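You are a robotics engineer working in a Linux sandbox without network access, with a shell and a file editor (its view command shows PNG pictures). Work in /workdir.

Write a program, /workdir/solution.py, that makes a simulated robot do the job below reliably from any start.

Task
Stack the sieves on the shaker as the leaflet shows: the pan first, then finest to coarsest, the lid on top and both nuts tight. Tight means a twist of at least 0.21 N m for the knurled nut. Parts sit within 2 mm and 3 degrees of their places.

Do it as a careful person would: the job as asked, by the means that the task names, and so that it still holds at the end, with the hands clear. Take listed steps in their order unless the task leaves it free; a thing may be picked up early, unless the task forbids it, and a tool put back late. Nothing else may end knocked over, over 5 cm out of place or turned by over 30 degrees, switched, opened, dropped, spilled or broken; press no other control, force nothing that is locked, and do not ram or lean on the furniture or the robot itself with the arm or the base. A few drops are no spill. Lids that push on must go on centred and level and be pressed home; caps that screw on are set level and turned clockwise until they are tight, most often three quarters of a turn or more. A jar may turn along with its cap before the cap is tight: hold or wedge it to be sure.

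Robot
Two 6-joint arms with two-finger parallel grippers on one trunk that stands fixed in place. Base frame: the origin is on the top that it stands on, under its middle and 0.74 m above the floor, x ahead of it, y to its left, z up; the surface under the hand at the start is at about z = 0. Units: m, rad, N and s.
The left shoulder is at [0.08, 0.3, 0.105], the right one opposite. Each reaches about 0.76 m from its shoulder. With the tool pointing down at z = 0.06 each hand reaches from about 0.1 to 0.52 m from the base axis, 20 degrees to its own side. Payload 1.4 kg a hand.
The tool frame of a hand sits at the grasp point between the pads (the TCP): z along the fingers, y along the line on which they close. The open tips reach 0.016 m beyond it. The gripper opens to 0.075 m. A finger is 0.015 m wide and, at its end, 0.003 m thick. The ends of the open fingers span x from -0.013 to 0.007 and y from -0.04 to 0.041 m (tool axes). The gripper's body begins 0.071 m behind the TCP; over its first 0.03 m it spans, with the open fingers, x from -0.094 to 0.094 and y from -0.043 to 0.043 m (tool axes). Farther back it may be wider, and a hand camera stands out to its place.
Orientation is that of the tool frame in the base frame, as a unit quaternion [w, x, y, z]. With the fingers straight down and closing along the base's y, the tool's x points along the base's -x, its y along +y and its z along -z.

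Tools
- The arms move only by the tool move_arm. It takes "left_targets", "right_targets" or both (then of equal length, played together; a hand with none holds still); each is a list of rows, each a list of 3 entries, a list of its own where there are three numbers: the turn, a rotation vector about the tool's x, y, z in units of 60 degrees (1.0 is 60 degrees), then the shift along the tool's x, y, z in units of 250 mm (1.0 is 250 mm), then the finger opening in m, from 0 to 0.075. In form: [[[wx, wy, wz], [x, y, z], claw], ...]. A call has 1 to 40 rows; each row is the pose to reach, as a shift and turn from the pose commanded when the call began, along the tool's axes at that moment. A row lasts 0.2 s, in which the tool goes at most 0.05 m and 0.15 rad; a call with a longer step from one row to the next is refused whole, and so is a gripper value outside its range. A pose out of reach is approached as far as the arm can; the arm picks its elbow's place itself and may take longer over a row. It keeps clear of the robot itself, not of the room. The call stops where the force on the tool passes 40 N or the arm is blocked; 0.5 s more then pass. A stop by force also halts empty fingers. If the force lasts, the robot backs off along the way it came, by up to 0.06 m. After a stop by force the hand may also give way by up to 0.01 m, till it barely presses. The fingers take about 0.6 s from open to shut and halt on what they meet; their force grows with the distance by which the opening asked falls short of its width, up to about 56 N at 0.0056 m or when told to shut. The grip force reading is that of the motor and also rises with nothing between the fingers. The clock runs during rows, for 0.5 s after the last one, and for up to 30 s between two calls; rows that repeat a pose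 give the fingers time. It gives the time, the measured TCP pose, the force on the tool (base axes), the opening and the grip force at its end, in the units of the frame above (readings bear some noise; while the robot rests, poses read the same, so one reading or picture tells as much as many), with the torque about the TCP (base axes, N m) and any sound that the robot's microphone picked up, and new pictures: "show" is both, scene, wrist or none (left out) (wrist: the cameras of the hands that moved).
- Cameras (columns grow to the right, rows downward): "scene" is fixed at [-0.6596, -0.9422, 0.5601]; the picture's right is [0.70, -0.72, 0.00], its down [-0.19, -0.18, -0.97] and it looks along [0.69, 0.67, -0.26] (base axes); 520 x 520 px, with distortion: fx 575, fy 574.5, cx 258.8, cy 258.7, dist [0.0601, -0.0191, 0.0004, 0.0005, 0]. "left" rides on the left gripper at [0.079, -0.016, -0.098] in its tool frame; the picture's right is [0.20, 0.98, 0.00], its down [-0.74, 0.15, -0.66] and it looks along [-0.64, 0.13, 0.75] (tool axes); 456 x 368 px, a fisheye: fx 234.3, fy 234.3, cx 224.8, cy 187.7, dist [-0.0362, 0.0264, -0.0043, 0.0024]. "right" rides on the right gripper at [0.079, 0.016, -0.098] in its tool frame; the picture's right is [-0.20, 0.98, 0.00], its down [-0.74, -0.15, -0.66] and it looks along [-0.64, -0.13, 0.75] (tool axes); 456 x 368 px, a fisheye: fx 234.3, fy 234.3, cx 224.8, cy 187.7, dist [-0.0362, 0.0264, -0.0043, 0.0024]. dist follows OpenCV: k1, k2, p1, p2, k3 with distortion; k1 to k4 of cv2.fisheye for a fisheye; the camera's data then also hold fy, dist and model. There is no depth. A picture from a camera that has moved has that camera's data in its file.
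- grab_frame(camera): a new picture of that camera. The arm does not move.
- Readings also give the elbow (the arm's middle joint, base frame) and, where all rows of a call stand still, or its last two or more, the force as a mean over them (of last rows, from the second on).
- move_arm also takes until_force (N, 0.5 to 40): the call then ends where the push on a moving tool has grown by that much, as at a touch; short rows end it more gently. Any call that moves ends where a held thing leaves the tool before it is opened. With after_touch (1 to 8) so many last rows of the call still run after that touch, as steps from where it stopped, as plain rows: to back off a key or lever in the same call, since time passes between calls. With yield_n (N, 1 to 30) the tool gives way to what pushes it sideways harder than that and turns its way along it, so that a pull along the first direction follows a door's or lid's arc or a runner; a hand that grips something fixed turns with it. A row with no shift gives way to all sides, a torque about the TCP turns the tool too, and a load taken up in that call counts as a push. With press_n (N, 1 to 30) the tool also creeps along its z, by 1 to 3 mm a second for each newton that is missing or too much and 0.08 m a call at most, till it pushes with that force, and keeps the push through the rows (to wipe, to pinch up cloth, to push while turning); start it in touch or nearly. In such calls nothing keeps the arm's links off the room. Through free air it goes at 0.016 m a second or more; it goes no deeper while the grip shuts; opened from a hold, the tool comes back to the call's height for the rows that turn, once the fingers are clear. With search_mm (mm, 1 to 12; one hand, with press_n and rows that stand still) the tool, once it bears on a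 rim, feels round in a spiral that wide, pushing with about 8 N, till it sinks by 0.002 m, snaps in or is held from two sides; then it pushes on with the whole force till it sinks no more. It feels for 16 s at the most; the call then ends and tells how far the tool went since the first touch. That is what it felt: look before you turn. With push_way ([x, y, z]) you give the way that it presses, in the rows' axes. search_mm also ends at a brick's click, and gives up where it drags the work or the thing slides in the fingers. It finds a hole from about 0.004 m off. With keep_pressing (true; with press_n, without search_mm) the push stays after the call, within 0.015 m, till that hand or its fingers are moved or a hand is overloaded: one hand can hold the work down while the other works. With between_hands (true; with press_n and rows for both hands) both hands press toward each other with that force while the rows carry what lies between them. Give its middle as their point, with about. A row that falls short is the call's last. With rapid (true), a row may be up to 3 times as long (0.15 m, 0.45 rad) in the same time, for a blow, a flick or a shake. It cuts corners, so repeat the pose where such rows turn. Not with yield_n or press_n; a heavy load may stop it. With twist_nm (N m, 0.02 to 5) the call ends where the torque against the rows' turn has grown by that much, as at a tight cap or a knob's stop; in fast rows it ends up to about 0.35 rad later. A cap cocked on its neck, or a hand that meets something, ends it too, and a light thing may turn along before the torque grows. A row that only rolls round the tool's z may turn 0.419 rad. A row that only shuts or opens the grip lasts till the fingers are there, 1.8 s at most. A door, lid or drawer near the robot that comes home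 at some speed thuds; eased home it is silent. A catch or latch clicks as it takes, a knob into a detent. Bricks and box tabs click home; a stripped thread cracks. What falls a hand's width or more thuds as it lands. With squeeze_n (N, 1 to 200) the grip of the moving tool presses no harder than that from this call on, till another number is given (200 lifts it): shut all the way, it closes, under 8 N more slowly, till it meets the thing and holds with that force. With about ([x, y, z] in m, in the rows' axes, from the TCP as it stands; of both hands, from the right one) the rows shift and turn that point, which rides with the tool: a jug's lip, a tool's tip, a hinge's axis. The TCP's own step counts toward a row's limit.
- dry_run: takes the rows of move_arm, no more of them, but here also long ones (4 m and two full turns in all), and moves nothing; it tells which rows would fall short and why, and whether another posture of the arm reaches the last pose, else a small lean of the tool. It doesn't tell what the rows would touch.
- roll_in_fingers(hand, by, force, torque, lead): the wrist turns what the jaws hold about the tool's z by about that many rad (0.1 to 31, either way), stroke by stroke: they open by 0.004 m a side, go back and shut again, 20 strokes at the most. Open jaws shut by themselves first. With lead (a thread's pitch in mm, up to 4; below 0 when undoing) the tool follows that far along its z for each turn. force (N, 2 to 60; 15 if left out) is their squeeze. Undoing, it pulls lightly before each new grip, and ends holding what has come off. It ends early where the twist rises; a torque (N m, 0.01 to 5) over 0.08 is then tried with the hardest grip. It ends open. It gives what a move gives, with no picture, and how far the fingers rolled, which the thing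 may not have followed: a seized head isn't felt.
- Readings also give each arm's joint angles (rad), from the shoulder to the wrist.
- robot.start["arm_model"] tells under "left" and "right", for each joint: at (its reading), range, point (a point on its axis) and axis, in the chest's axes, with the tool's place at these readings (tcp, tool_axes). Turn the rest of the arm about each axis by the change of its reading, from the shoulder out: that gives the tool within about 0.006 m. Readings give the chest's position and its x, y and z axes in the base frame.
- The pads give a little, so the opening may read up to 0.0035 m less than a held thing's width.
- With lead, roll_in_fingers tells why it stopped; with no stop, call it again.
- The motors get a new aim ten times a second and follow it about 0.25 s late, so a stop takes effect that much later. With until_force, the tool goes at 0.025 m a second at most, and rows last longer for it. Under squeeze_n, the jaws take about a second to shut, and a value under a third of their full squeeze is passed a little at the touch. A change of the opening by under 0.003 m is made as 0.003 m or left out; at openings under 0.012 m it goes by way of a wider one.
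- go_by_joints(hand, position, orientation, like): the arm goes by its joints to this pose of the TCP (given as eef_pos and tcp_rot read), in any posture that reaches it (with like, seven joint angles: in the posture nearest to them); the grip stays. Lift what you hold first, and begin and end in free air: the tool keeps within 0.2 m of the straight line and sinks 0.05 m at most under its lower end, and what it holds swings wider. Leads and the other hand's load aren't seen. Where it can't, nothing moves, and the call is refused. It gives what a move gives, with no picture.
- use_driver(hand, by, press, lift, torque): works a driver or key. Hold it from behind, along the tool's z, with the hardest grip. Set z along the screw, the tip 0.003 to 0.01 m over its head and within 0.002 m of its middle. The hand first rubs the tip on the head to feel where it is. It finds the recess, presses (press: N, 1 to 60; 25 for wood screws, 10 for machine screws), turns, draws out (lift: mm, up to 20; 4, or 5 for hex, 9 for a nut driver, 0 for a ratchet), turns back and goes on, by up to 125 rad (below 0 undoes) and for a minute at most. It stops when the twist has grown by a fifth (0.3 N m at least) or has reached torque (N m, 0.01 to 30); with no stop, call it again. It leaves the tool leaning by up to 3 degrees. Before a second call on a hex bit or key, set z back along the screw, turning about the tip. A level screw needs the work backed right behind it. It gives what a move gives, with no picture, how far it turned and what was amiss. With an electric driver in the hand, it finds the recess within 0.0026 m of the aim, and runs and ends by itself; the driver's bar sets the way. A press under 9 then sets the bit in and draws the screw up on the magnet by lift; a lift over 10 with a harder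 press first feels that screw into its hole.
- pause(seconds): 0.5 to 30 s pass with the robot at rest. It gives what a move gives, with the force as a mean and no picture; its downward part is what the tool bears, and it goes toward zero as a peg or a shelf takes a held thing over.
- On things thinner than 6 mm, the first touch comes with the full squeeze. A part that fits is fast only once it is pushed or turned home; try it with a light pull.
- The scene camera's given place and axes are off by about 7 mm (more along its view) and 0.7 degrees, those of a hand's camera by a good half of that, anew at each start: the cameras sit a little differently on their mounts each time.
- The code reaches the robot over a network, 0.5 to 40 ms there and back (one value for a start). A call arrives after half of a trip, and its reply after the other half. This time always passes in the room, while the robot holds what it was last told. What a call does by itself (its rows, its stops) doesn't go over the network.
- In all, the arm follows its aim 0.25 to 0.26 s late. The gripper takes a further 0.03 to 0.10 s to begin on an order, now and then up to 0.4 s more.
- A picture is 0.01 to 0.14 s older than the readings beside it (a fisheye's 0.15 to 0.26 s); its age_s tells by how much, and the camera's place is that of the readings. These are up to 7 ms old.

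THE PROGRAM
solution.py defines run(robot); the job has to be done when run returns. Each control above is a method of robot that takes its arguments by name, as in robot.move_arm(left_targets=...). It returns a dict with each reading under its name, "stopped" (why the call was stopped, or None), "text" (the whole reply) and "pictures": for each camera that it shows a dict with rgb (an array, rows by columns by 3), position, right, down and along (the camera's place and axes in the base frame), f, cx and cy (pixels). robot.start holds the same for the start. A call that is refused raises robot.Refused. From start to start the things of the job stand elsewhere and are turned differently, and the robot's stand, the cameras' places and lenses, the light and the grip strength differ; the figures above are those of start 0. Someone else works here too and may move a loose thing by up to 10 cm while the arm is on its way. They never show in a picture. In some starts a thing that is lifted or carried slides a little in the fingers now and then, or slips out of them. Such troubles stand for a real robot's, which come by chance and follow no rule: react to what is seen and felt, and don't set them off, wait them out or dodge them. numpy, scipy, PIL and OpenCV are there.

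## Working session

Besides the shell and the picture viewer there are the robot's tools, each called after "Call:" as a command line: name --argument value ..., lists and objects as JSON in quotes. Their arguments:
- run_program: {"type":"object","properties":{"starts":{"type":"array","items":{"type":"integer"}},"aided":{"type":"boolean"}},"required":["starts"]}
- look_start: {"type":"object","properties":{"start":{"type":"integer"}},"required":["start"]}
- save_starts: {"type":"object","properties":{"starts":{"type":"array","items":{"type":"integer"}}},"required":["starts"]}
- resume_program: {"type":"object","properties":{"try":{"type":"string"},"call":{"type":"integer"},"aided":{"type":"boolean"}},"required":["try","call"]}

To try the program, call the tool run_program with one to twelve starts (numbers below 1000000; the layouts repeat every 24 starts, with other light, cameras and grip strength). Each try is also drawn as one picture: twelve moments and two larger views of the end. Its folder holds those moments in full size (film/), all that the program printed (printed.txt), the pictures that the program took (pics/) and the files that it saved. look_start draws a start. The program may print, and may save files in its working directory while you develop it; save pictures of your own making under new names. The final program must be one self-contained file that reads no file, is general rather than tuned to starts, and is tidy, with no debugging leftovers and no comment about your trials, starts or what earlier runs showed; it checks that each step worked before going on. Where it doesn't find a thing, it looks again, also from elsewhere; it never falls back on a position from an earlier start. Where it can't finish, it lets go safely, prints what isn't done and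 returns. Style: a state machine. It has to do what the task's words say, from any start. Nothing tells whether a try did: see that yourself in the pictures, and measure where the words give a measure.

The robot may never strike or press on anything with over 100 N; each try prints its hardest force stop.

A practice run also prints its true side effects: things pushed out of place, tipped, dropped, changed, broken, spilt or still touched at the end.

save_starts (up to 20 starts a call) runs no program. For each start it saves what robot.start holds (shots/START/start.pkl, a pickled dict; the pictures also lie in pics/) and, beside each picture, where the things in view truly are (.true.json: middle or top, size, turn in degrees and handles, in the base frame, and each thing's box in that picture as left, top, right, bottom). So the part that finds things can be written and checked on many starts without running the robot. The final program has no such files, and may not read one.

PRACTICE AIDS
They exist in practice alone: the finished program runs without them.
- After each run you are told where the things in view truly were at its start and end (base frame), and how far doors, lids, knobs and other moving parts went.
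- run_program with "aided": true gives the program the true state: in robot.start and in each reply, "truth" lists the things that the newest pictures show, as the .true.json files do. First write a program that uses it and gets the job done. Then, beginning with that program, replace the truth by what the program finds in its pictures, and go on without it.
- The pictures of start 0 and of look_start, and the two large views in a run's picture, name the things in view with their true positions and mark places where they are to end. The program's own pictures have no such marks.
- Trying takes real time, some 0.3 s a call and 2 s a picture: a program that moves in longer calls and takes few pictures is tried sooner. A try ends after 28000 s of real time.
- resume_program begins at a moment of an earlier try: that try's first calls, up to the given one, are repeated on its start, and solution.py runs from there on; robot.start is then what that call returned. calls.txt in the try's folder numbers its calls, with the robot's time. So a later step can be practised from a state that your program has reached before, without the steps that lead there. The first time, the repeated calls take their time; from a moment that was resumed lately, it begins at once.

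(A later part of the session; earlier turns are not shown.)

View /workdir/view/a.png

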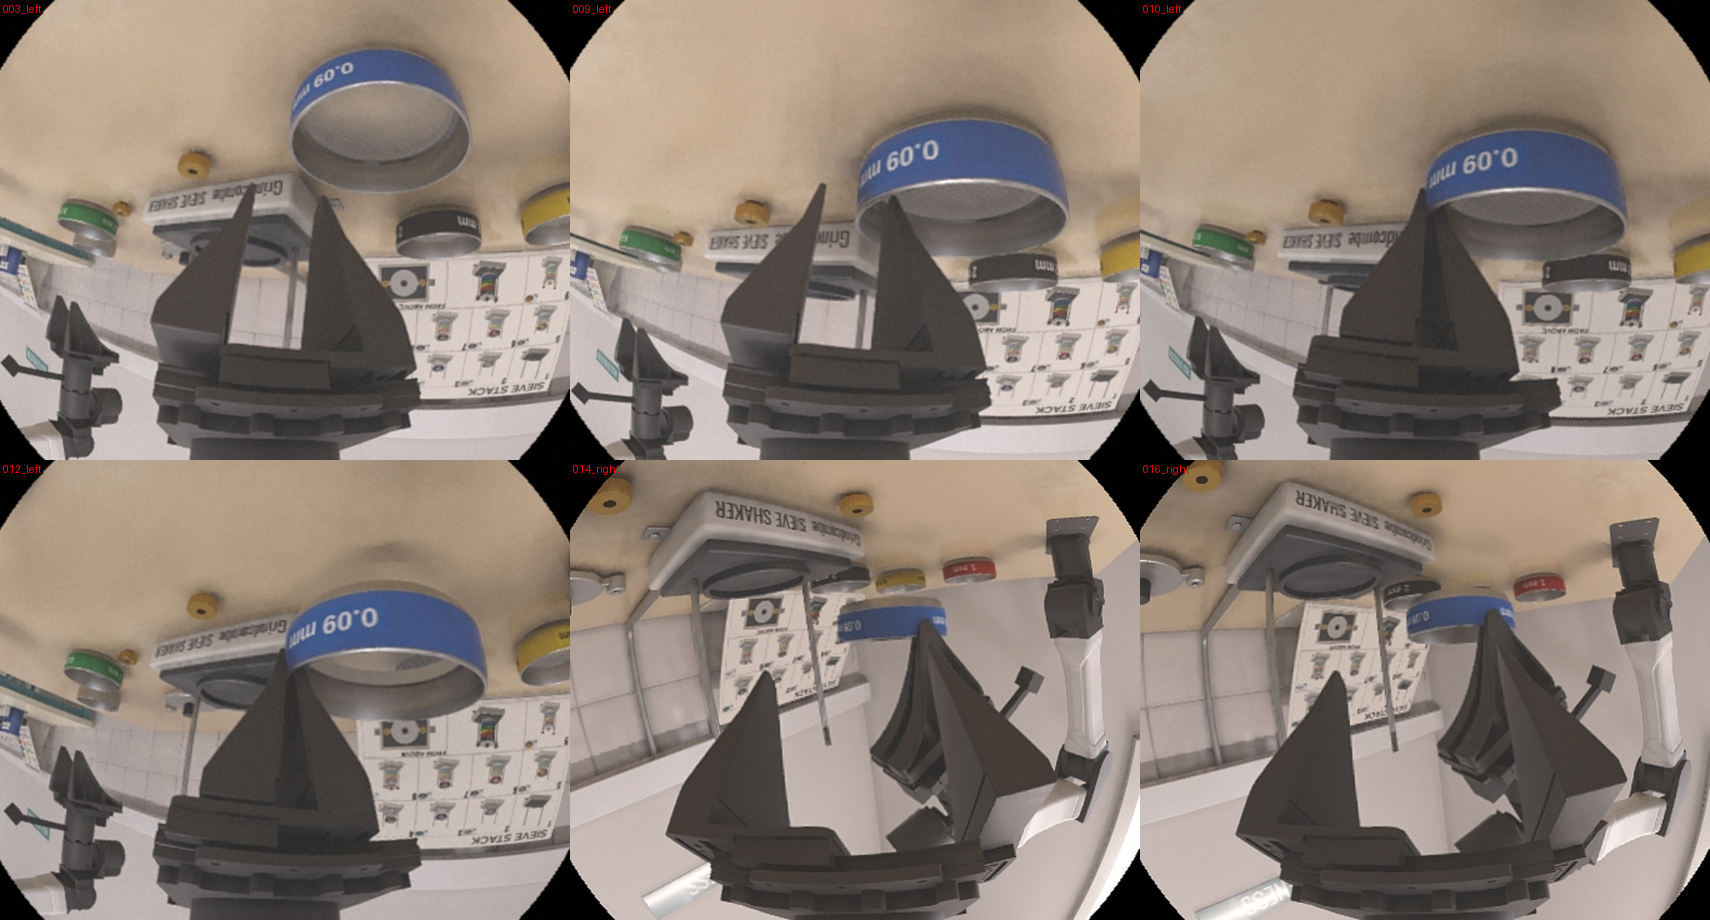

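```bash
cd /workdir; ls; wc -l dev/*.py; ls runs
```

```text
dev
pics
runs
shots
solution.py
start0
view
   55 dev/ba.py
   75 dev/base.py
   21 dev/crops.py
   74 dev/eng0.py
   64 dev/eng1.py
   17 dev/kin0.py
   11 dev/mont.py
   22 dev/rig.py
   21 dev/t1.py
   19 dev/t10.py
   30 dev/t11.py
    9 dev/t2.py
   32 dev/t3.py
   23 dev/t4.py
   12 dev/t5.py
   16 dev/t6.py
   37 dev/t7.py
    8 dev/t8.py
    9 dev/t9.py
   16 dev/table.py
   10 dev/w.py
   11 dev/zoom.py
  592 total
002_start1
004_start0
005_start0
006_start0
007_start0
008_start0
009_start0
```

```bash
cd /workdir; cat dev/base.py dev/rig.py; cat solution.py | tail -80
```

```text
import numpy as np, cv2, pickle, os, time
from scipy.spatial.transform import Rotation as Rot
np.set_printoptions(precision=4,suppress=True,linewidth=200)
def rx(a): c,s=np.cos(a),np.sin(a); return np.array([[1,0,0],[0,c,-s],[0,s,c]])
def ry(a): c,s=np.cos(a),np.sin(a); return np.array([[c,0,s],[0,1,0],[-s,0,c]])
def rz(a): c,s=np.cos(a),np.sin(a); return np.array([[c,-s,0],[s,c,0],[0,0,1]])
def pose(R,p):
    T=np.eye(4);T[:3,:3]=R;T[:3,3]=p;return T
def inv(T): return pose(T[:3,:3].T,-T[:3,:3].T@T[:3,3])
def rotvec(R): return Rot.from_matrix(R).as_rotvec()
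def rotm(v): return Rot.from_rotvec(v).as_matrix()
DOWN=np.diag([-1.,1,-1])
BASE={'left':np.array([0.06,0.3,0.105]),'right':np.array([0.06,-0.3,0.105])}
LO=np.array([-2.58,-1.535,0.035,-1.535,-1.535,-2.059]);HI=np.array([2.58,2.059,3.054,1.535,1.535,2.059])
L1=0.264;L2=np.hypot(.245,.06);A2=np.arctan2(.06,.245)
def fk(h,q):
    T=pose(rz(q[0]),BASE[h])@pose(ry(q[1]),[.02,0,0])@pose(ry(q[2]-np.pi/2),[0,0,L1])@pose(ry(q[3]-np.pi/2),[.245,0,.06])@pose(rx(q[4])@rz(q[5]),[0,0,-.074])@pose(DOWN,[-.044,0,-.1663])
    return T
def ik(h,T):
    R=T[:3,:3];W=T[:3,3]+R@[-.044,0,-.1663]-BASE[h]
    q1=np.arctan2(W[1],W[0]);M=rz(-q1)@R@DOWN
    q5=np.arcsin(np.clip(-M[1,2],-1,1));ph=np.arctan2(M[0,2],M[2,2]);q6=np.arctan2(M[1,0],M[1,1])
    r=np.hypot(W[0],W[1])-.02+.074*np.sin(ph);z=W[2]+.074*np.cos(ph)
    c=(r*r+z*z-L1*L1-L2*L2)/(2*L1*L2)
    if abs(c)>1: return None
    e=np.arccos(c);q2=np.arctan2(r,z)-np.arctan2(L2*np.sin(e),L1+L2*c);q3=e+A2
    return np.array([q1,q2,q3,ph+np.pi-q2-q3,q5,q6])
def joints(h,r):
    a=np.array(r[h+'_joint angles']);s=-1 if h=='left' else 1
    return np.array([s*a[0],a[1],a[3],a[4],-s*(a[5]-np.pi/2),-s*a[6]])
def read(h,r):
    w,x,y,z=r[h+'_tcp_rot'];return pose(Rot.from_quat([x,y,z,w]).as_matrix(),r[h+'_eef_pos'])
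def ok(h,T,m=0.03):
    q=ik(h,T);return q is not None and np.all(q>LO+m) and np.all(q<HI-m)
def tool(p,az,tilt,roll=0):
    return pose(rz(az)@ry(-tilt)@rz(roll)@DOWN,p)
def rows_for(T0,Ts,g):
    out=[]
    for T in Ts:
        D=inv(T0)@T;out.append([list(rotvec(D[:3,:3])/(np.pi/3)),list(D[:3,3]/.25),g])
    return out
def line(T0,T1,step=.04,turn=.12):
    v=rotvec(T0[:3,:3].T@T1[:3,:3]);d=T1[:3,3]-T0[:3,3]
    n=max(1,int(np.ceil(max(np.linalg.norm(d)/step,np.linalg.norm(v)/turn))))
    return [pose(T0[:3,:3]@rotm(v*k/n),T0[:3,3]+d*k/n) for k in range(1,n+1)]
def jline(h,T0,T1,step=.04,turn=.12):
    q0,q1=ik(h,T0),ik(h,T1)
    for n in range(1,200):
        Ts=[fk(h,q0+(q1-q0)*k/n) for k in range(n+1)]
        if all(np.linalg.norm(a[:3,3]-b[:3,3])<step and np.linalg.norm(rotvec(a[:3,:3].T@b[:3,:3]))<turn for a,b in zip(Ts,Ts[1:])): return Ts[1:]
def diff(A,B):
    return np.r_[(B[:3,3]-A[:3,3])*1000,np.degrees(rotvec(B[:3,:3]@A[:3,:3].T))]
class Cam:
    def __init__(s,p):
        s.rgb=p.get('rgb');s.f=p['f'];s.fy=p.get('fy',p['f']);s.c=np.array([p['cx'],p['cy']]);s.k=np.array(p['dist']);s.fish=p['model']=='fisheye'
        U,_,V=np.linalg.svd(np.array([p['right'],p['down'],p['along']]).T);s.T=pose(U@V,p['position'])
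    def pix(s,X):
        X=np.asarray(X,float);k=s.k
        if s.fish:
            r=np.hypot(X[...,0],X[...,1])+1e-12;t=np.arctan2(r,X[...,2]);t2=t*t
            return s.c+X[...,:2]*(s.f*t*(1+t2*(k[0]+t2*(k[1]+t2*(k[2]+t2*k[3]))))/r)[...,None]
        x=X[...,0]/X[...,2];y=X[...,1]/X[...,2];r2=x*x+y*y;g=1+r2*(k[0]+r2*(k[1]+r2*k[4]))
        return s.c+np.stack([s.f*(x*g+2*k[2]*x*y+k[3]*(r2+2*x*x)),s.fy*(y*g+k[2]*(r2+2*y*y)+2*k[3]*x*y)],-1)
    def proj(s,X,T=None):
        T=s.T if T is None else T
        return s.pix((np.asarray(X,float)-T[:3,3])@T[:3,:3])
    def ray(s,uv):
        d=(np.asarray(uv,float)-s.c)/[s.f,s.fy];rd=np.linalg.norm(d,axis=-1)+1e-12;t=rd.copy();k=s.k
        for _ in range(12):
            t2=t*t
            t=rd/(1+t2*(k[0]+t2*(k[1]+t2*(k[2]+t2*k[3])))) if s.fish else rd/(1+t2*(k[0]+t2*(k[1]+t2*k[4])))
        if not s.fish: t=np.arctan(t)
        return np.concatenate([d*(np.sin(t)/rd)[...,None],np.cos(t)[...,None]],-1)
    def hit(s,uv,z):
        d=s.ray(uv)@s.T[:3,:3].T;return s.T[:3,3]+d*((z-s.T[2,3])/d[...,2])[...,None]
class Rig:
    def __init__(s,robot):
        s.robot=robot;s.r=robot.start;s.C={h:read(h,s.r) for h in BASE};s.g={h:.075 for h in BASE};s.log=[]
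    def anchor(s,h,T):
        q=Rot.from_matrix(T[:3,:3]).as_quat()
        s.r=s.robot.go_by_joints(hand=h,position=list(T[:3,3]),orientation=[q[3],q[0],q[1],q[2]]);s.C[h]=T
        s.note(h,'anchor')
    def note(s,h,tag,quiet=False):
        r=s.r;T=s.C[h]
        s.log.append(dict(h=h,tag=tag,C=T.copy(),r={k:v for k,v in r.items() if k!='text'}))
        if not quiet or r['stopped']: print(h[0],tag,r['t'],r['stopped'],np.round(diff(T,read(h,r)),1),np.round(np.degrees(joints(h,r)-ik(h,T)),2),r[h+'_wrist_force'],r[h+'_finger_gap'])
    def go(s,h,T,j=True,g=None,tag='',step=.04,turn=.12,quiet=False,hold=0,**k):
        if not ok(h,T,.01): print('NO',tag,ik(h,T));return
        if g is not None: s.g[h]=g
        Ts=jline(h,s.C[h],T,step,turn) if j else line(s.C[h],T,step,turn)
        Ts=Ts+[T]*hold
        s.r=s.robot.move_arm(**{h+'_targets':rows_for(s.C[h],Ts,s.g[h])},**k);s.C[h]=T
        s.note(h,tag,quiet);return s.r
    def save(s): pickle.dump(s.log,open('log.pkl','wb'))
def polar(h,az,r,z,tilt=0,roll=0):
    return tool(BASE[h]*[1,1,0]+[r*np.cos(az),r*np.sin(az),z],az,tilt,roll)
def azim(h,p): return np.arctan2(p[1]-BASE[h][1],p[0]-BASE[h][0])
        X=np.asarray(X,float);k=s.k
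        if s.fish:
            r=np.hypot(X[...,0],X[...,1])+1e-12;t=np.arctan2(r,X[...,2]);t2=t*t
            return s.c+X[...,:2]*(s.f*t*(1+t2*(k[0]+t2*(k[1]+t2*(k[2]+t2*k[3]))))/r)[...,None]
        x=X[...,0]/X[...,2];y=X[...,1]/X[...,2];r2=x*x+y*y;g=1+r2*(k[0]+r2*(k[1]+r2*k[4]))
        return s.c+np.stack([s.f*(x*g+2*k[2]*x*y+k[3]*(r2+2*x*x)),s.fy*(y*g+k[2]*(r2+2*y*y)+2*k[3]*x*y)],-1)
    def proj(s,X,T=None):
        T=s.T if T is None else T
        return s.pix((np.asarray(X,float)-T[:3,3])@T[:3,:3])
    def ray(s,uv):
        d=(np.asarray(uv,float)-s.c)/[s.f,s.fy];rd=np.linalg.norm(d,axis=-1)+1e-12;t=rd.copy();k=s.k
        for _ in range(12):
            t2=t*t
            t=rd/(1+t2*(k[0]+t2*(k[1]+t2*(k[2]+t2*k[3])))) if s.fish else rd/(1+t2*(k[0]+t2*(k[1]+t2*k[4])))
        if not s.fish: t=np.arctan(t)
        return np.concatenate([d*(np.sin(t)/rd)[...,None],np.cos(t)[...,None]],-1)
    def hit(s,uv,z):
        d=s.ray(uv)@s.T[:3,:3].T;return s.T[:3,3]+d*((z-s.T[2,3])/d[...,2])[...,None]
class Rig:
    def __init__(s,robot):
        s.robot=robot;s.r=robot.start;s.C={h:read(h,s.r) for h in BASE};s.g={h:.075 for h in BASE};s.log=[]
    def anchor(s,h,T):
        q=Rot.from_matrix(T[:3,:3]).as_quat()
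        s.r=s.robot.go_by_joints(hand=h,position=list(T[:3,3]),orientation=[q[3],q[0],q[1],q[2]]);s.C[h]=T
        s.note(h,'anchor')
    def note(s,h,tag,quiet=False):
        r=s.r;T=s.C[h]
        s.log.append(dict(h=h,tag=tag,C=T.copy(),r={k:v for k,v in r.items() if k!='text'}))
        if not quiet or r['stopped']: print(h[0],tag,r['t'],r['stopped'],np.round(diff(T,read(h,r)),1),np.round(np.degrees(joints(h,r)-ik(h,T)),2),r[h+'_wrist_force'],r[h+'_finger_gap'])
    def go(s,h,T,j=True,g=None,tag='',step=.04,turn=.12,quiet=False,hold=0,**k):
        if not ok(h,T,.01): print('NO',tag,ik(h,T));return
        if g is not None: s.g[h]=g
        Ts=jline(h,s.C[h],T,step,turn) if j else line(s.C[h],T,step,turn)
        Ts=Ts+[T]*hold
        s.r=s.robot.move_arm(**{h+'_targets':rows_for(s.C[h],Ts,s.g[h])},**k);s.C[h]=T
        s.note(h,tag,quiet);return s.r
    def save(s): pickle.dump(s.log,open('log.pkl','wb'))
def polar(h,az,r,z,tilt=0,roll=0):
    return tool(BASE[h]*[1,1,0]+[r*np.cos(az),r*np.sin(az),z],az,tilt,roll)
def azim(h,p): return np.arctan2(p[1]-BASE[h][1],p[0]-BASE[h][0])
def cmd(h,T):
    d={'left':[0,-.48,.75,-3,-.68,2.45],'right':[.6,-.3,.5,-2,.4,1.2]}[h]
    T=T.copy();T[:3,3]-={'left':[-.011,.0038,0],'right':[-.005,0,0]}[h];return fk(h,ik(h,T)-np.radians(d))
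DB=np.radians([.45,.8,1.1,.9,.6,.55])
def run(robot):
    g=Rig(robot);h='left';rng=np.random.default_rng(0)
    def play(qs,tag='',**k):
        Ts=[fk(h,q) for q in qs];g.r=robot.move_arm(left_targets=rows_for(g.C[h],Ts,g.g[h]),**k);g.C[h]=Ts[-1];g.note(h,tag,True)
    def settle(T,n=3):
        qd=ik(h,T)
        for i in range(n):
            e=qd-ik(h,read(h,g.r));c=ik(h,g.C[h]);m=np.abs(e)>np.radians(.12)
            c=np.where(m,qd+np.sign(e)*np.maximum(DB*.8,(c-qd+e)*np.sign(e)-.3*np.abs(e)),c);play([c]*2,'settle')
            print('  s',np.round(diff(T,read(h,g.r))[:3],1),np.round(np.degrees(ik(h,read(h,g.r))-qd),2))
    g.anchor(h,polar(h,0,.25,.16));g.anchor('right',polar('right',0,.25,.16))
    c=np.array([.236,.183,0]);ps=-.6;P=c+.051*np.array([np.sin(ps),-np.cos(ps),0])
    G=lambda z:cmd(h,tool(P+[0,0,z],ps,.55))
    g.go(h,G(.08),g=.03,hold=3,show='wrist',quiet=True);g.go(h,G(.033),hold=2,quiet=True);settle(G(.033))
    g.go(h,g.C[h],hold=2,show='wrist',quiet=True);g.go(h,g.C[h],g=0.,hold=2,show='wrist');g.go(h,G(.12),hold=3,show='wrist');print(g.r['left_grasp_force'],[t for t in g.r['truth'] if 'blue' in t['name']])
    g.go(h,cmd(h,tool([.22,.05,.14],-1.1,.55)),hold=3,quiet=True)
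    g.go('right',polar('right',1.0,.27,.14,1.05),hold=3,show='wrist',quiet=True)
    g.go('right',polar('right',1.0,.27,.17,.9),hold=3,show='wrist',quiet=True)
    g.go('right',polar('right',0,.25,.16),quiet=True)
    T0=tool([.3,.2,.16],-.9,.55)
    for mode in 'ABC':
        E=[]
        for k in range(8):
            T=T0.copy();T[:3,3]+=rng.uniform(-.02,.02,3);g.go(h,T,quiet=True,hold=1,tag='far');qd=ik(h,T)
            if mode=='A':
                n=14;play([qd+DB*(-1)**i*(1.7-1.3*i/n) for i in range(n)]+[qd]*2,'dither')
            if mode=='B':
                n=16;play([qd+DB*(-1)**i*(1.5-1.1*i/n) for i in range(n) for _ in (0,1)]+[qd]*2,'dither')
            if mode=='C':
                n=36;play([qd+DB*(-1)**i*(2.2-1.8*i/n) for i in range(n)]+[qd]*2,'dither')
            E.append(np.r_[diff(T,read(h,g.r))[:3],np.degrees(ik(h,read(h,g.r))-qd)])
        print(mode,np.round(np.mean(E,0),2),np.round(np.std(E,0),2))
    for k in range(2):
        T=T0.copy();T[:3,3]+=rng.uniform(-.02,.02,3);g.go(h,T,quiet=True,hold=1,tag='far');settle(T,5)
    g.go(h,T,show='wrist',hold=2);print([t for t in g.r['truth'] if 'blue' in t['name']])
    g.save()
```

```bash
cd /workdir; cat dev/eng0.py dev/eng1.py dev/ba.py dev/mont.py dev/zoom.py
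```

```text
from base import *
import json
def load(path):
    p=json.load(open(path[:-4]+'.json'));p['rgb']=cv2.imread(path)[...,::-1].copy();return p
class View(Cam):
    def __init__(s,p):
        super().__init__(p)
        f=cv2.GaussianBlur(s.rgb.astype(np.float32),(0,0),.6)
        s.im=np.dstack([f.mean(2),f[...,0]-f[...,1],f[...,1]-f[...,2]])
        H,W=f.shape[:2];v,u=np.mgrid[:H,:W]
        s.valid=np.hypot(u-s.c[0],v-s.c[1])<238 if s.fish else np.ones((H,W),bool)
        s.valid[:2]=s.valid[-2:]=False;s.valid[:,:2]=s.valid[:,-2:]=False
    def sample(s,uv,im=None):
        im=s.im if im is None else im
        sh=uv.shape[:-1];m=uv.reshape(-1,uv.shape[-2],2).astype(np.float32)
        return cv2.remap(im,m,None,cv2.INTER_LINEAR,borderMode=cv2.BORDER_REPLICATE).reshape(sh+im.shape[2:])
    def seen(s,uv):
        i=np.round(uv).astype(int);H,W=s.valid.shape
        return s.valid[np.clip(i[...,1],0,H-1),np.clip(i[...,0],0,W-1)]
    def mask_hand(s):
        L=cv2.GaussianBlur(s.im[...,0],(0,0),1);ref=np.median(L[335:360,200:260])
        d=((L<max(ref*1.9,ref+35))&s.valid).astype(np.uint8);d[:125]=0
        d=cv2.morphologyEx(d,cv2.MORPH_OPEN,np.ones((3,3),np.uint8))
        n,lab=cv2.connectedComponents(d);k=np.bincount(lab[335:360,200:260].ravel()).argmax()
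        s.valid&=~cv2.dilate((lab==k).astype(np.uint8),np.ones((7,7),np.uint8)).astype(bool)
def circle(c,r,n=120):
    a=np.arange(n)*2*np.pi/n;N=np.c_[np.cos(a),np.sin(a),0*a]
    return np.array(c)+r*N,np.c_[-np.sin(a),np.cos(a),0*a],N
def seg(a,b,n):
    a,b=np.array(a,float),np.array(b,float);t=(np.arange(n)+.5)/n
    return a+t[:,None]*(b-a),np.tile((b-a)/np.linalg.norm(b-a),(n,1))
def measure(v,Xc,Dc,sig,wl=1.,wc=1.,pol=0):
    """soft edge search across each point; returns image target, normal, weight, strength"""
    u=v.pix(Xc);t=v.pix(Xc+1e-4*Dc)-u;t/=np.linalg.norm(t,axis=1)[:,None]+1e-12;n=np.c_[t[:,1],-t[:,0]]
    k=int(np.ceil(sig*2.5*2))+2;o=np.arange(-k,k+1)*.5
    uv=u[:,None]+o[None,:,None]*n[:,None]
    P=sum(v.sample(uv+a*t[:,None]) for a in (-1.2,0,1.2))/3
    G=(P[:,2:]-P[:,:-2])/(P[:,1:-1,:1]+20);o=o[1:-1]
    pol=np.broadcast_to(pol,len(u))[:,None];wl=np.broadcast_to(wl,len(u))[:,None];wc=np.broadcast_to(wc,len(u))[:,None]
    gl=np.where(pol==0,G[...,0],np.maximum(G[...,0]*pol,0))
    S=np.sqrt((wl*gl)**2+wc**2*(G[...,1]**2+G[...,2]**2))*v.seen(uv[:,1:-1])
    a,b,c=S[:,:-2],S[:,1:-1],S[:,2:];pk=(b>a)&(b>=c)&(a>0)&(c>0)
    pos=o[1:-1]+.25*(a-c)/np.minimum(a-2*b+c,-1e-9)*pk
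    q=pk*b**2/(b**2+.03**2)
    w=q*np.exp(-pos**2/(2*sig**2));j=w.argmax(1);i=np.arange(len(u))
    return u+pos[i,j][:,None]*n,n,w[i,j],v.seen(u)
def draw(v,pts,sc=3,box=None):
    im=cv2.resize(v.rgb[...,::-1],None,fx=sc,fy=sc,interpolation=cv2.INTER_CUBIC)
    for uv,col in pts:
        for p in uv:
            if np.all(np.abs(p)<2000): cv2.circle(im,tuple(np.round(((p+.5)*sc-.5)*16).astype(int)),12,col,-1,cv2.LINE_AA,4)
    if box: im=im[box[1]*sc:box[3]*sc,box[0]*sc:box[2]*sc]
    return im
def bump(T,x): return pose(rotm(x[3:])@T[:3,:3],T[:3,3]+x[:3])
def fit_cam(v,model,T,sigs,prior=(.02,.1)):
    T0=T.copy()
    for sig in sigs:
        X,D,wl,wc,pol=model(T[:3,3])
        R=T[:3,:3];Xc=(X-T[:3,3])@R;tg,n,w,seen=measure(v,Xc,D@R,sig,wl,wc,pol)
        f=lambda T:((v.proj(X,T)-tg)*n).sum(1)
        r=f(T);J=np.array([(f(bump(T,e*1e-5))-r)/1e-5 for e in np.eye(6)]).T
        P=np.diag(1/np.repeat(prior,3)**2);x0=np.r_[T[:3,3]-T0[:3,3],rotvec(T[:3,:3]@T0[:3,:3].T)]
        W=w/sig**2/4;H=J.T@(J*W[:,None])+P
        T=bump(T,-np.linalg.solve(H,J.T@(W*r)+P@x0))
    return T,w.sum(),seen.sum(),np.sqrt(np.diag(np.linalg.inv(H)))
def sieve_edges(c,eye,band=True,zb=.006):
    out=[]
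    X,D,N=circle([c[0],c[1],.034],.052);out.append((X,D,.3,1.5,0))
    X,D,N=circle([c[0],c[1],.034],.050);out.append((X,D,1,0,-1))
    if band:
        X,D,N=circle([c[0],c[1],zb],.052);e=eye-X;m=(N*e).sum(1)>.1*np.linalg.norm(e,axis=1);out.append((X[m],D[m],1,1,0))
    return out
def join(parts):
    return [np.concatenate([p[0] for p in parts]),np.concatenate([p[1] for p in parts])]+[np.concatenate([np.full(len(p[0]),float(p[k])) for p in parts]) for k in (2,3,4)]
from eng0 import *
MOUNT={h:pose(Rot.from_euler('ZYZ',[s*2.9383,.7163,-np.pi/2]).as_matrix(),[.0785,-s*.016,-.0984]) for h,s in (('left',1),('right',-1))}
FINGER=np.array([[x,y,z] for (x0,x1,y1,z) in [(-.013,.007,.003,.016),(-.025,.008,.007,-.01),(-.075,.008,.026,-.052),(-.088,.009,.026,-.068)] for x in (x0,x1) for y in (0,y1)])
def hand_mask(v,M,gap,grow=5):
    m=np.zeros(v.valid.shape,np.uint8)
    for s in (1,-1):
        F=(FINGER+[0,gap/2,0])*[1,s,1]
        for k in range(3): cv2.fillConvexPoly(m,cv2.convexHull(np.round(v.proj(F[4*k:4*k+8],M)).astype(np.int32)),1)
    P=np.array([[x,y,z] for x in(-.09,.01) for y in np.linspace(-.05,.05,5) for z in(-.063,-.16)])
    cv2.fillConvexPoly(m,cv2.convexHull(np.round(v.proj(P,M)).astype(np.int32)),1)
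    v.valid&=cv2.dilate(m,cv2.getStructuringElement(cv2.MORPH_ELLIPSE,(2*grow+1,)*2))==0
def grads(v,sig):
    f=cv2.GaussianBlur(v.im,(0,0),sig);L=f[...,:1]+20
    return np.stack([cv2.Sobel(f,-1,1,0,scale=1/8)/L,cv2.Sobel(f,-1,0,1,scale=1/8)/L],-1)*np.sqrt(1+sig*sig)
def scan(v,G,Xc,Dc,wl,wc,pol,offs):
    u=v.pix(Xc);t=v.pix(Xc+1e-4*Dc)-u;t/=np.linalg.norm(t,axis=1)[:,None]+1e-12;n=np.c_[t[:,1],-t[:,0]].astype(np.float32);t=t.astype(np.float32)
    U=v.pix((Xc[None]+offs[:,None]).astype(np.float32));i=np.round(U).astype(int);H,W=v.valid.shape
    x=np.clip(i[...,0],0,W-1);y=np.clip(i[...,1],0,H-1);g=G[y,x]
    a=g[...,0]*n[:,0,None]+g[...,1]*n[:,1,None];b=g[...,0]*t[:,0,None]+g[...,1]*t[:,1,None]
    gl=np.where(pol==0,a[...,0],np.maximum(a[...,0]*pol,0))
    S=(wl*gl)**2+wc**2*(a[...,1]**2+a[...,2]**2);B=(wl*b[...,0])**2+wc**2*(b[...,1]**2+b[...,2]**2)
    return np.where(v.valid[y,x],S/(S+6*B+.035**2),.3).mean(1)
def grid(*axes): return np.stack(np.meshgrid(*axes,indexing='ij'),-1).reshape(-1,len(axes))
def fit_obj(v,model,T,sigs,prior=(.03,.06),T0=None):
    """T: object in the camera frame"""
    T0=T.copy() if T0 is None else T0
    for sig in sigs:
        X,D,wl,wc,pol=model(inv(T)[:3,3]);R=T[:3,:3];Y=X@R.T;Xc=Y+T[:3,3]
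        tg,n,w,seen=measure(v,Xc,D@R.T,sig,wl,wc,pol)
        u=v.pix(Xc);r=((u-tg)*n).sum(1)
        Jp=np.stack([((v.pix(Xc+e*1e-5)-u)*n).sum(1)/1e-5 for e in np.eye(3)],1);J=np.c_[Jp,np.cross(Y,Jp)]
        P=np.diag(1/np.repeat(prior,3)**2);x0=np.r_[T[:3,3]-T0[:3,3],rotvec(T[:3,:3]@T0[:3,:3].T)]
        W=w/sig**2/4;H=J.T@(J*W[:,None])
        T=bump(T,-np.linalg.solve(H+P,J.T@(W*r)+P@x0))
    return T,(w.sum()+.25*(~seen).sum())/len(w),seen.mean(),H
def ring_model(band=True):
    return lambda eye:join(sieve_edges([0,0],eye,band))
def locate(v,G,model,T,rad,dz,top=4):
    X,D,wl,wc,pol=model(inv(T)[:3,3]);R=T[:3,:3];Xc=X@R.T+T[:3,3]
    d=np.linalg.norm(T[:3,3]);e=T[:3,3]/d;a=np.cross(e,[0,1,0]);a/=np.linalg.norm(a);B=np.array([a,np.cross(e,a),e])
    st=d/234*1.5;ax=np.arange(-rad,rad+1e-9,st);o=grid(ax,ax,np.arange(-dz,dz+1e-9,d*.03))@B
    k=slice(None,None,3);s=scan(v,G,Xc[k],(D@R.T)[k],wl[k],wc[k],pol[k],o);res=[]
    for _ in range(top):
        j=s.argmax();res.append(fit_obj(v,model,bump(T,np.r_[o[j],0,0,0]),[2.5,2,1.5,1,1,.8],T0=T));s[np.linalg.norm((o-o[j])@B.T*[1,1,.3],axis=1)<st*3]=0
    return max(res,key=lambda r:r[1])
from scipy.optimize import least_squares
def true_cam(v,tr,T=None,wide=1.):
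    T0=v.T if T is None else T;G=grads(v,1.2);O=[]
    for n,c in tr.items():
        if 'sieve' not in n: continue
        T=inv(T0)@pose(np.eye(3),c*[1,1,0]);d=np.linalg.norm(T[:3,3]);m=ring_model('pan' not in n)
        if d>.5 or v.seen(v.proj(m(np.zeros(3))[0],inv(T))).mean()<.5: continue
        r=locate(v,G,m,T,wide*(.015+d*.09),wide*d*.12)
        if r[1]>.5: O.append((n,c,r))
    if len(O)<2: return None,0
    def res(x):
        Ti=inv(bump(T0,x));r=[x/np.repeat([.03,.1],3)]
        for n,c,o in O:
            T=o[0];w,U=np.linalg.eigh(o[3]);Q=Ti@pose(np.eye(3),c*[1,1,0])
            r.append(np.sqrt(np.maximum(w,0))*(U.T@np.r_[Q[:3,3]-T[:3,3],np.cross(T[:3,2],Q[:3,2])]))
        return np.concatenate(r)
    T=bump(T0,least_squares(res,np.zeros(6),loss='soft_l1',x_scale=.01).x)
    T,w,n,sd=fit_cam(v,lambda eye:join(sum([sieve_edges(c,eye,'pan' not in n) for n,c,o in O],[])),T,[1.5,1.5,1,1,.8,.8])
    return T,len(O)+w/n
from eng1 import *
def e_circle(eye,c,r,side=0,wl=1,wc=1,pol=0,n=90):
    X,D,N=circle(c,r,n);e=eye-X;f=(N*e).sum(1)/np.linalg.norm(e,axis=1)
    return X,D,np.full(n,float(wl)),np.full(n,float(wc)),np.full(n,pol),(f*side>.08) if side else np.ones(n,bool)
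def e_seg(a,b,n,wl=1,wc=1,pol=0,vis=True):
    X,D=seg(a,b,n);return X,D,np.full(n,float(wl)),np.full(n,float(wc)),np.full(n,pol),np.full(n,vis)
def e_sides(eye,c,r,z0,z1,n,**k):
    d=eye[:2]-c;L=np.linalg.norm(d);a=np.arctan2(d[1],d[0]);b=np.arccos(min(r/L,1));out=[]
    for s in (1,-1):
        p=c+r*np.array([np.cos(a+s*b),np.sin(a+s*b)]);z=(z0,z1)[::s];out.append(e_seg([*p,z[0]],[*p,z[1]],n,vis=L>r*1.1,**k))
    return out
def cat(parts): return [np.concatenate([p[k] for p in parts]) for k in range(6)]
def hidden(X,eye,cyls):
    out=np.zeros(len(X),bool);d=eye-X
    for cx,cy,r,z0,z1 in cyls:
        t=np.sort(np.stack([(z0-X[:,2])/d[:,2],(z1-X[:,2])/d[:,2]]),0);lo=np.maximum(t[0],0);hi=np.minimum(t[1],1)
        p=X[:,:2]-[cx,cy];s=np.clip(-(p*d[:,:2]).sum(1)/(d[:,:2]**2).sum(1),lo,hi)
        out|=(hi>lo)&(np.linalg.norm(p+s[:,None]*d[:,:2],axis=1)<r)
    return out
def placed(fn,P,eye,x,y,yaw=0):
    R=rz(yaw);E=fn(P,R.T@(eye-[x,y,0]));E[0]=E[0]@R.T+[x,y,0];E[1]=E[1]@R.T;return E
def m_shaker(P,eye):
    a,b=P['a'],P['b'];C=np.array([[a,-b],[a,b],[-a,b],[-a,-b]]);E=[]
    for k in range(4):
        p,q=C[k],C[(k+1)%4];n=np.array([(q-p)[1],-(q-p)[0]]);z=P['pz0'] if n@(eye[:2]-p)>0 else P['pz1'];E.append(e_seg([*p,z],[*q,z],40,pol=-1,wc=.3))
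    E+=[e_circle(eye,[0,0,P['rz']],P['ri'],pol=-1,wc=0,wl=2),e_circle(eye,[0,0,P['rz']],P['ro'],1,pol=1,wc=0,wl=2),e_circle(eye,[0,0,P['pz1']],P['ri'],-1,pol=1,wc=0,wl=2)]
    for s in (1,-1):
        c=np.array([0,s*P['rod']]);E+=e_sides(eye,c,P['rr'],.06,P['top']-.003,40);E.append(e_circle(eye,[*c,P['top']],P['rr'],-1,n=12))
    E=cat(E);E[5]&=~hidden(E[0],eye,[(0,s*P['rod'],P['rr']*.8,.04,P['top']-.001) for s in(1,-1)]);return E
def m_sieve(P,eye,band=True):
    E=[e_circle(eye,[0,0,.034],P['so'],wl=.3,wc=1.5),e_circle(eye,[0,0,.034],P['si'],wc=0,pol=-1)]
    if band: E+=[e_circle(eye,[0,0,P['sb']],P['so'],1)]+e_sides(eye,np.zeros(2),P['so'],.008,.032,6)
    return cat(E)
def m_lid(P,eye):
    E=[e_circle(eye,[0,0,P['lz']],P['lr'],wl=.5,wc=1.5),e_circle(eye,[0,0,.038],P['kr'],-1,pol=-1,n=30),e_circle(eye,[0,0,P['lz']],P['kr'],1,pol=-1,n=30)]+e_sides(eye,np.zeros(2),P['kr'],P['lz']+.002,.036,8,pol=-1)
    for s in (1,-1): E+=[e_circle(eye,[s*P['ear'],0,P['bz']],P['br'],n=30,wl=.5,wc=1.5),e_circle(eye,[s*P['ear'],0,P['bz']],P['hr'],n=16,pol=-1)]
    E=cat(E);E[5]&=~hidden(E[0],eye,[(0,0,P['kr']*.9,P['lz']+.001,.037)]);return E
def m_nut(P,eye):
    return cat([e_circle(eye,[0,0,.015],P['nr'],-1,n=30),e_circle(eye,[0,0,P['n0']],P['nr'],1,n=30),e_circle(eye,[0,0,.015],P['nh'],pol=-1,n=16)])
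def ba(views,Ts,scene,P,free,sigs,cp=(.006,.02)):
    T0=[T.copy() for T in Ts];P0=dict(P)
    for sig in sigs:
        n=len(free);N=n+6*len(views);H=np.zeros((N,N));g=np.zeros(N);tot=0
        for i,v in enumerate(views):
            T=Ts[i];eye=T[:3,3];X,D,wl,wc,pol,vis=scene(P,eye,i);R=T[:3,:3]
            tg,nr,w,seen=measure(v,(X-eye)@R,D@R,sig,wl,wc,pol);w=w*vis;tot+=w.sum()
            f=lambda X,T:((v.proj(X,T)-tg)*nr).sum(1);r=f(X,T)
            J=[(f(scene(dict(P,**{k:P[k]+1e-5}),eye,i)[0],T)-r)/1e-5 for k in free]+[(f(X,bump(T,e*1e-5))-r)/1e-5 for e in np.eye(6)]
            J=np.array(J).T;W=w/sig**2/4;ix=np.r_[:n,n+6*i:n+6*i+6];H[np.ix_(ix,ix)]+=J.T@(J*W[:,None]);g[ix]+=J.T@(W*r)
            pr=1/np.repeat(cp,3)**2;j=ix[n:];H[j,j]+=pr;g[j]+=pr*np.r_[T[:3,3]-T0[i][:3,3],rotvec(T[:3,:3]@T0[i][:3,:3].T)]
        for j,k in enumerate(free): s=.1 if 'yaw' in k else .005;H[j,j]+=1/s**2;g[j]+=(P[k]-P0[k])/s**2
        x=-np.linalg.solve(H,g)
        for j,k in enumerate(free): P[k]+=x[j]
        for i in range(len(views)): Ts[i]=bump(Ts[i],x[n+6*i:][:6])
    sd=np.sqrt(np.diag(np.linalg.inv(H)));print(int(tot),{k:(round(P[k]*1000,2),round(sd[j]*1000,2)) for j,k in enumerate(free)}.__repr__().replace('np.float64','').replace('((','(').replace('), (',' +-').replace('))',')'))
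import sys,glob,os
from PIL import Image,ImageDraw
# mont.py out cols scale files...
out,cols,sc=sys.argv[1],int(sys.argv[2]),float(sys.argv[3]);fs=sys.argv[4:]
ims=[Image.open(f).convert('RGB') for f in fs]
ims=[i.resize((int(i.width*sc),int(i.height*sc)),Image.LANCZOS) for i in ims]
w=max(i.width for i in ims);h=max(i.height for i in ims)
M=Image.new('RGB',(w*cols,h*((len(ims)+cols-1)//cols)))
for k,(i,f) in enumerate(zip(ims,fs)):
    ImageDraw.Draw(i).text((3,3),os.path.basename(f)[:-4],fill='red');M.paste(i,(w*(k%cols),h*(k//cols)))
M.save(out)
import sys
from PIL import Image
# zoom.py out cols scale file:l,t,r,b ...
out,cols,sc=sys.argv[1],int(sys.argv[2]),float(sys.argv[3]);ims=[]
for a in sys.argv[4:]:
    f,b=a.split(':');b=[int(x) for x in b.split(',')]
    i=Image.open(f).convert('RGB').crop(b);ims.append(i.resize((int(i.width*sc),int(i.height*sc)),Image.BICUBIC))
w=max(i.width for i in ims);h=max(i.height for i in ims)
M=Image.new('RGB',(w*cols,h*((len(ims)+cols-1)//cols)))
for k,i in enumerate(ims): M.paste(i,(w*(k%cols),h*(k//cols)))
M.save(out)
```

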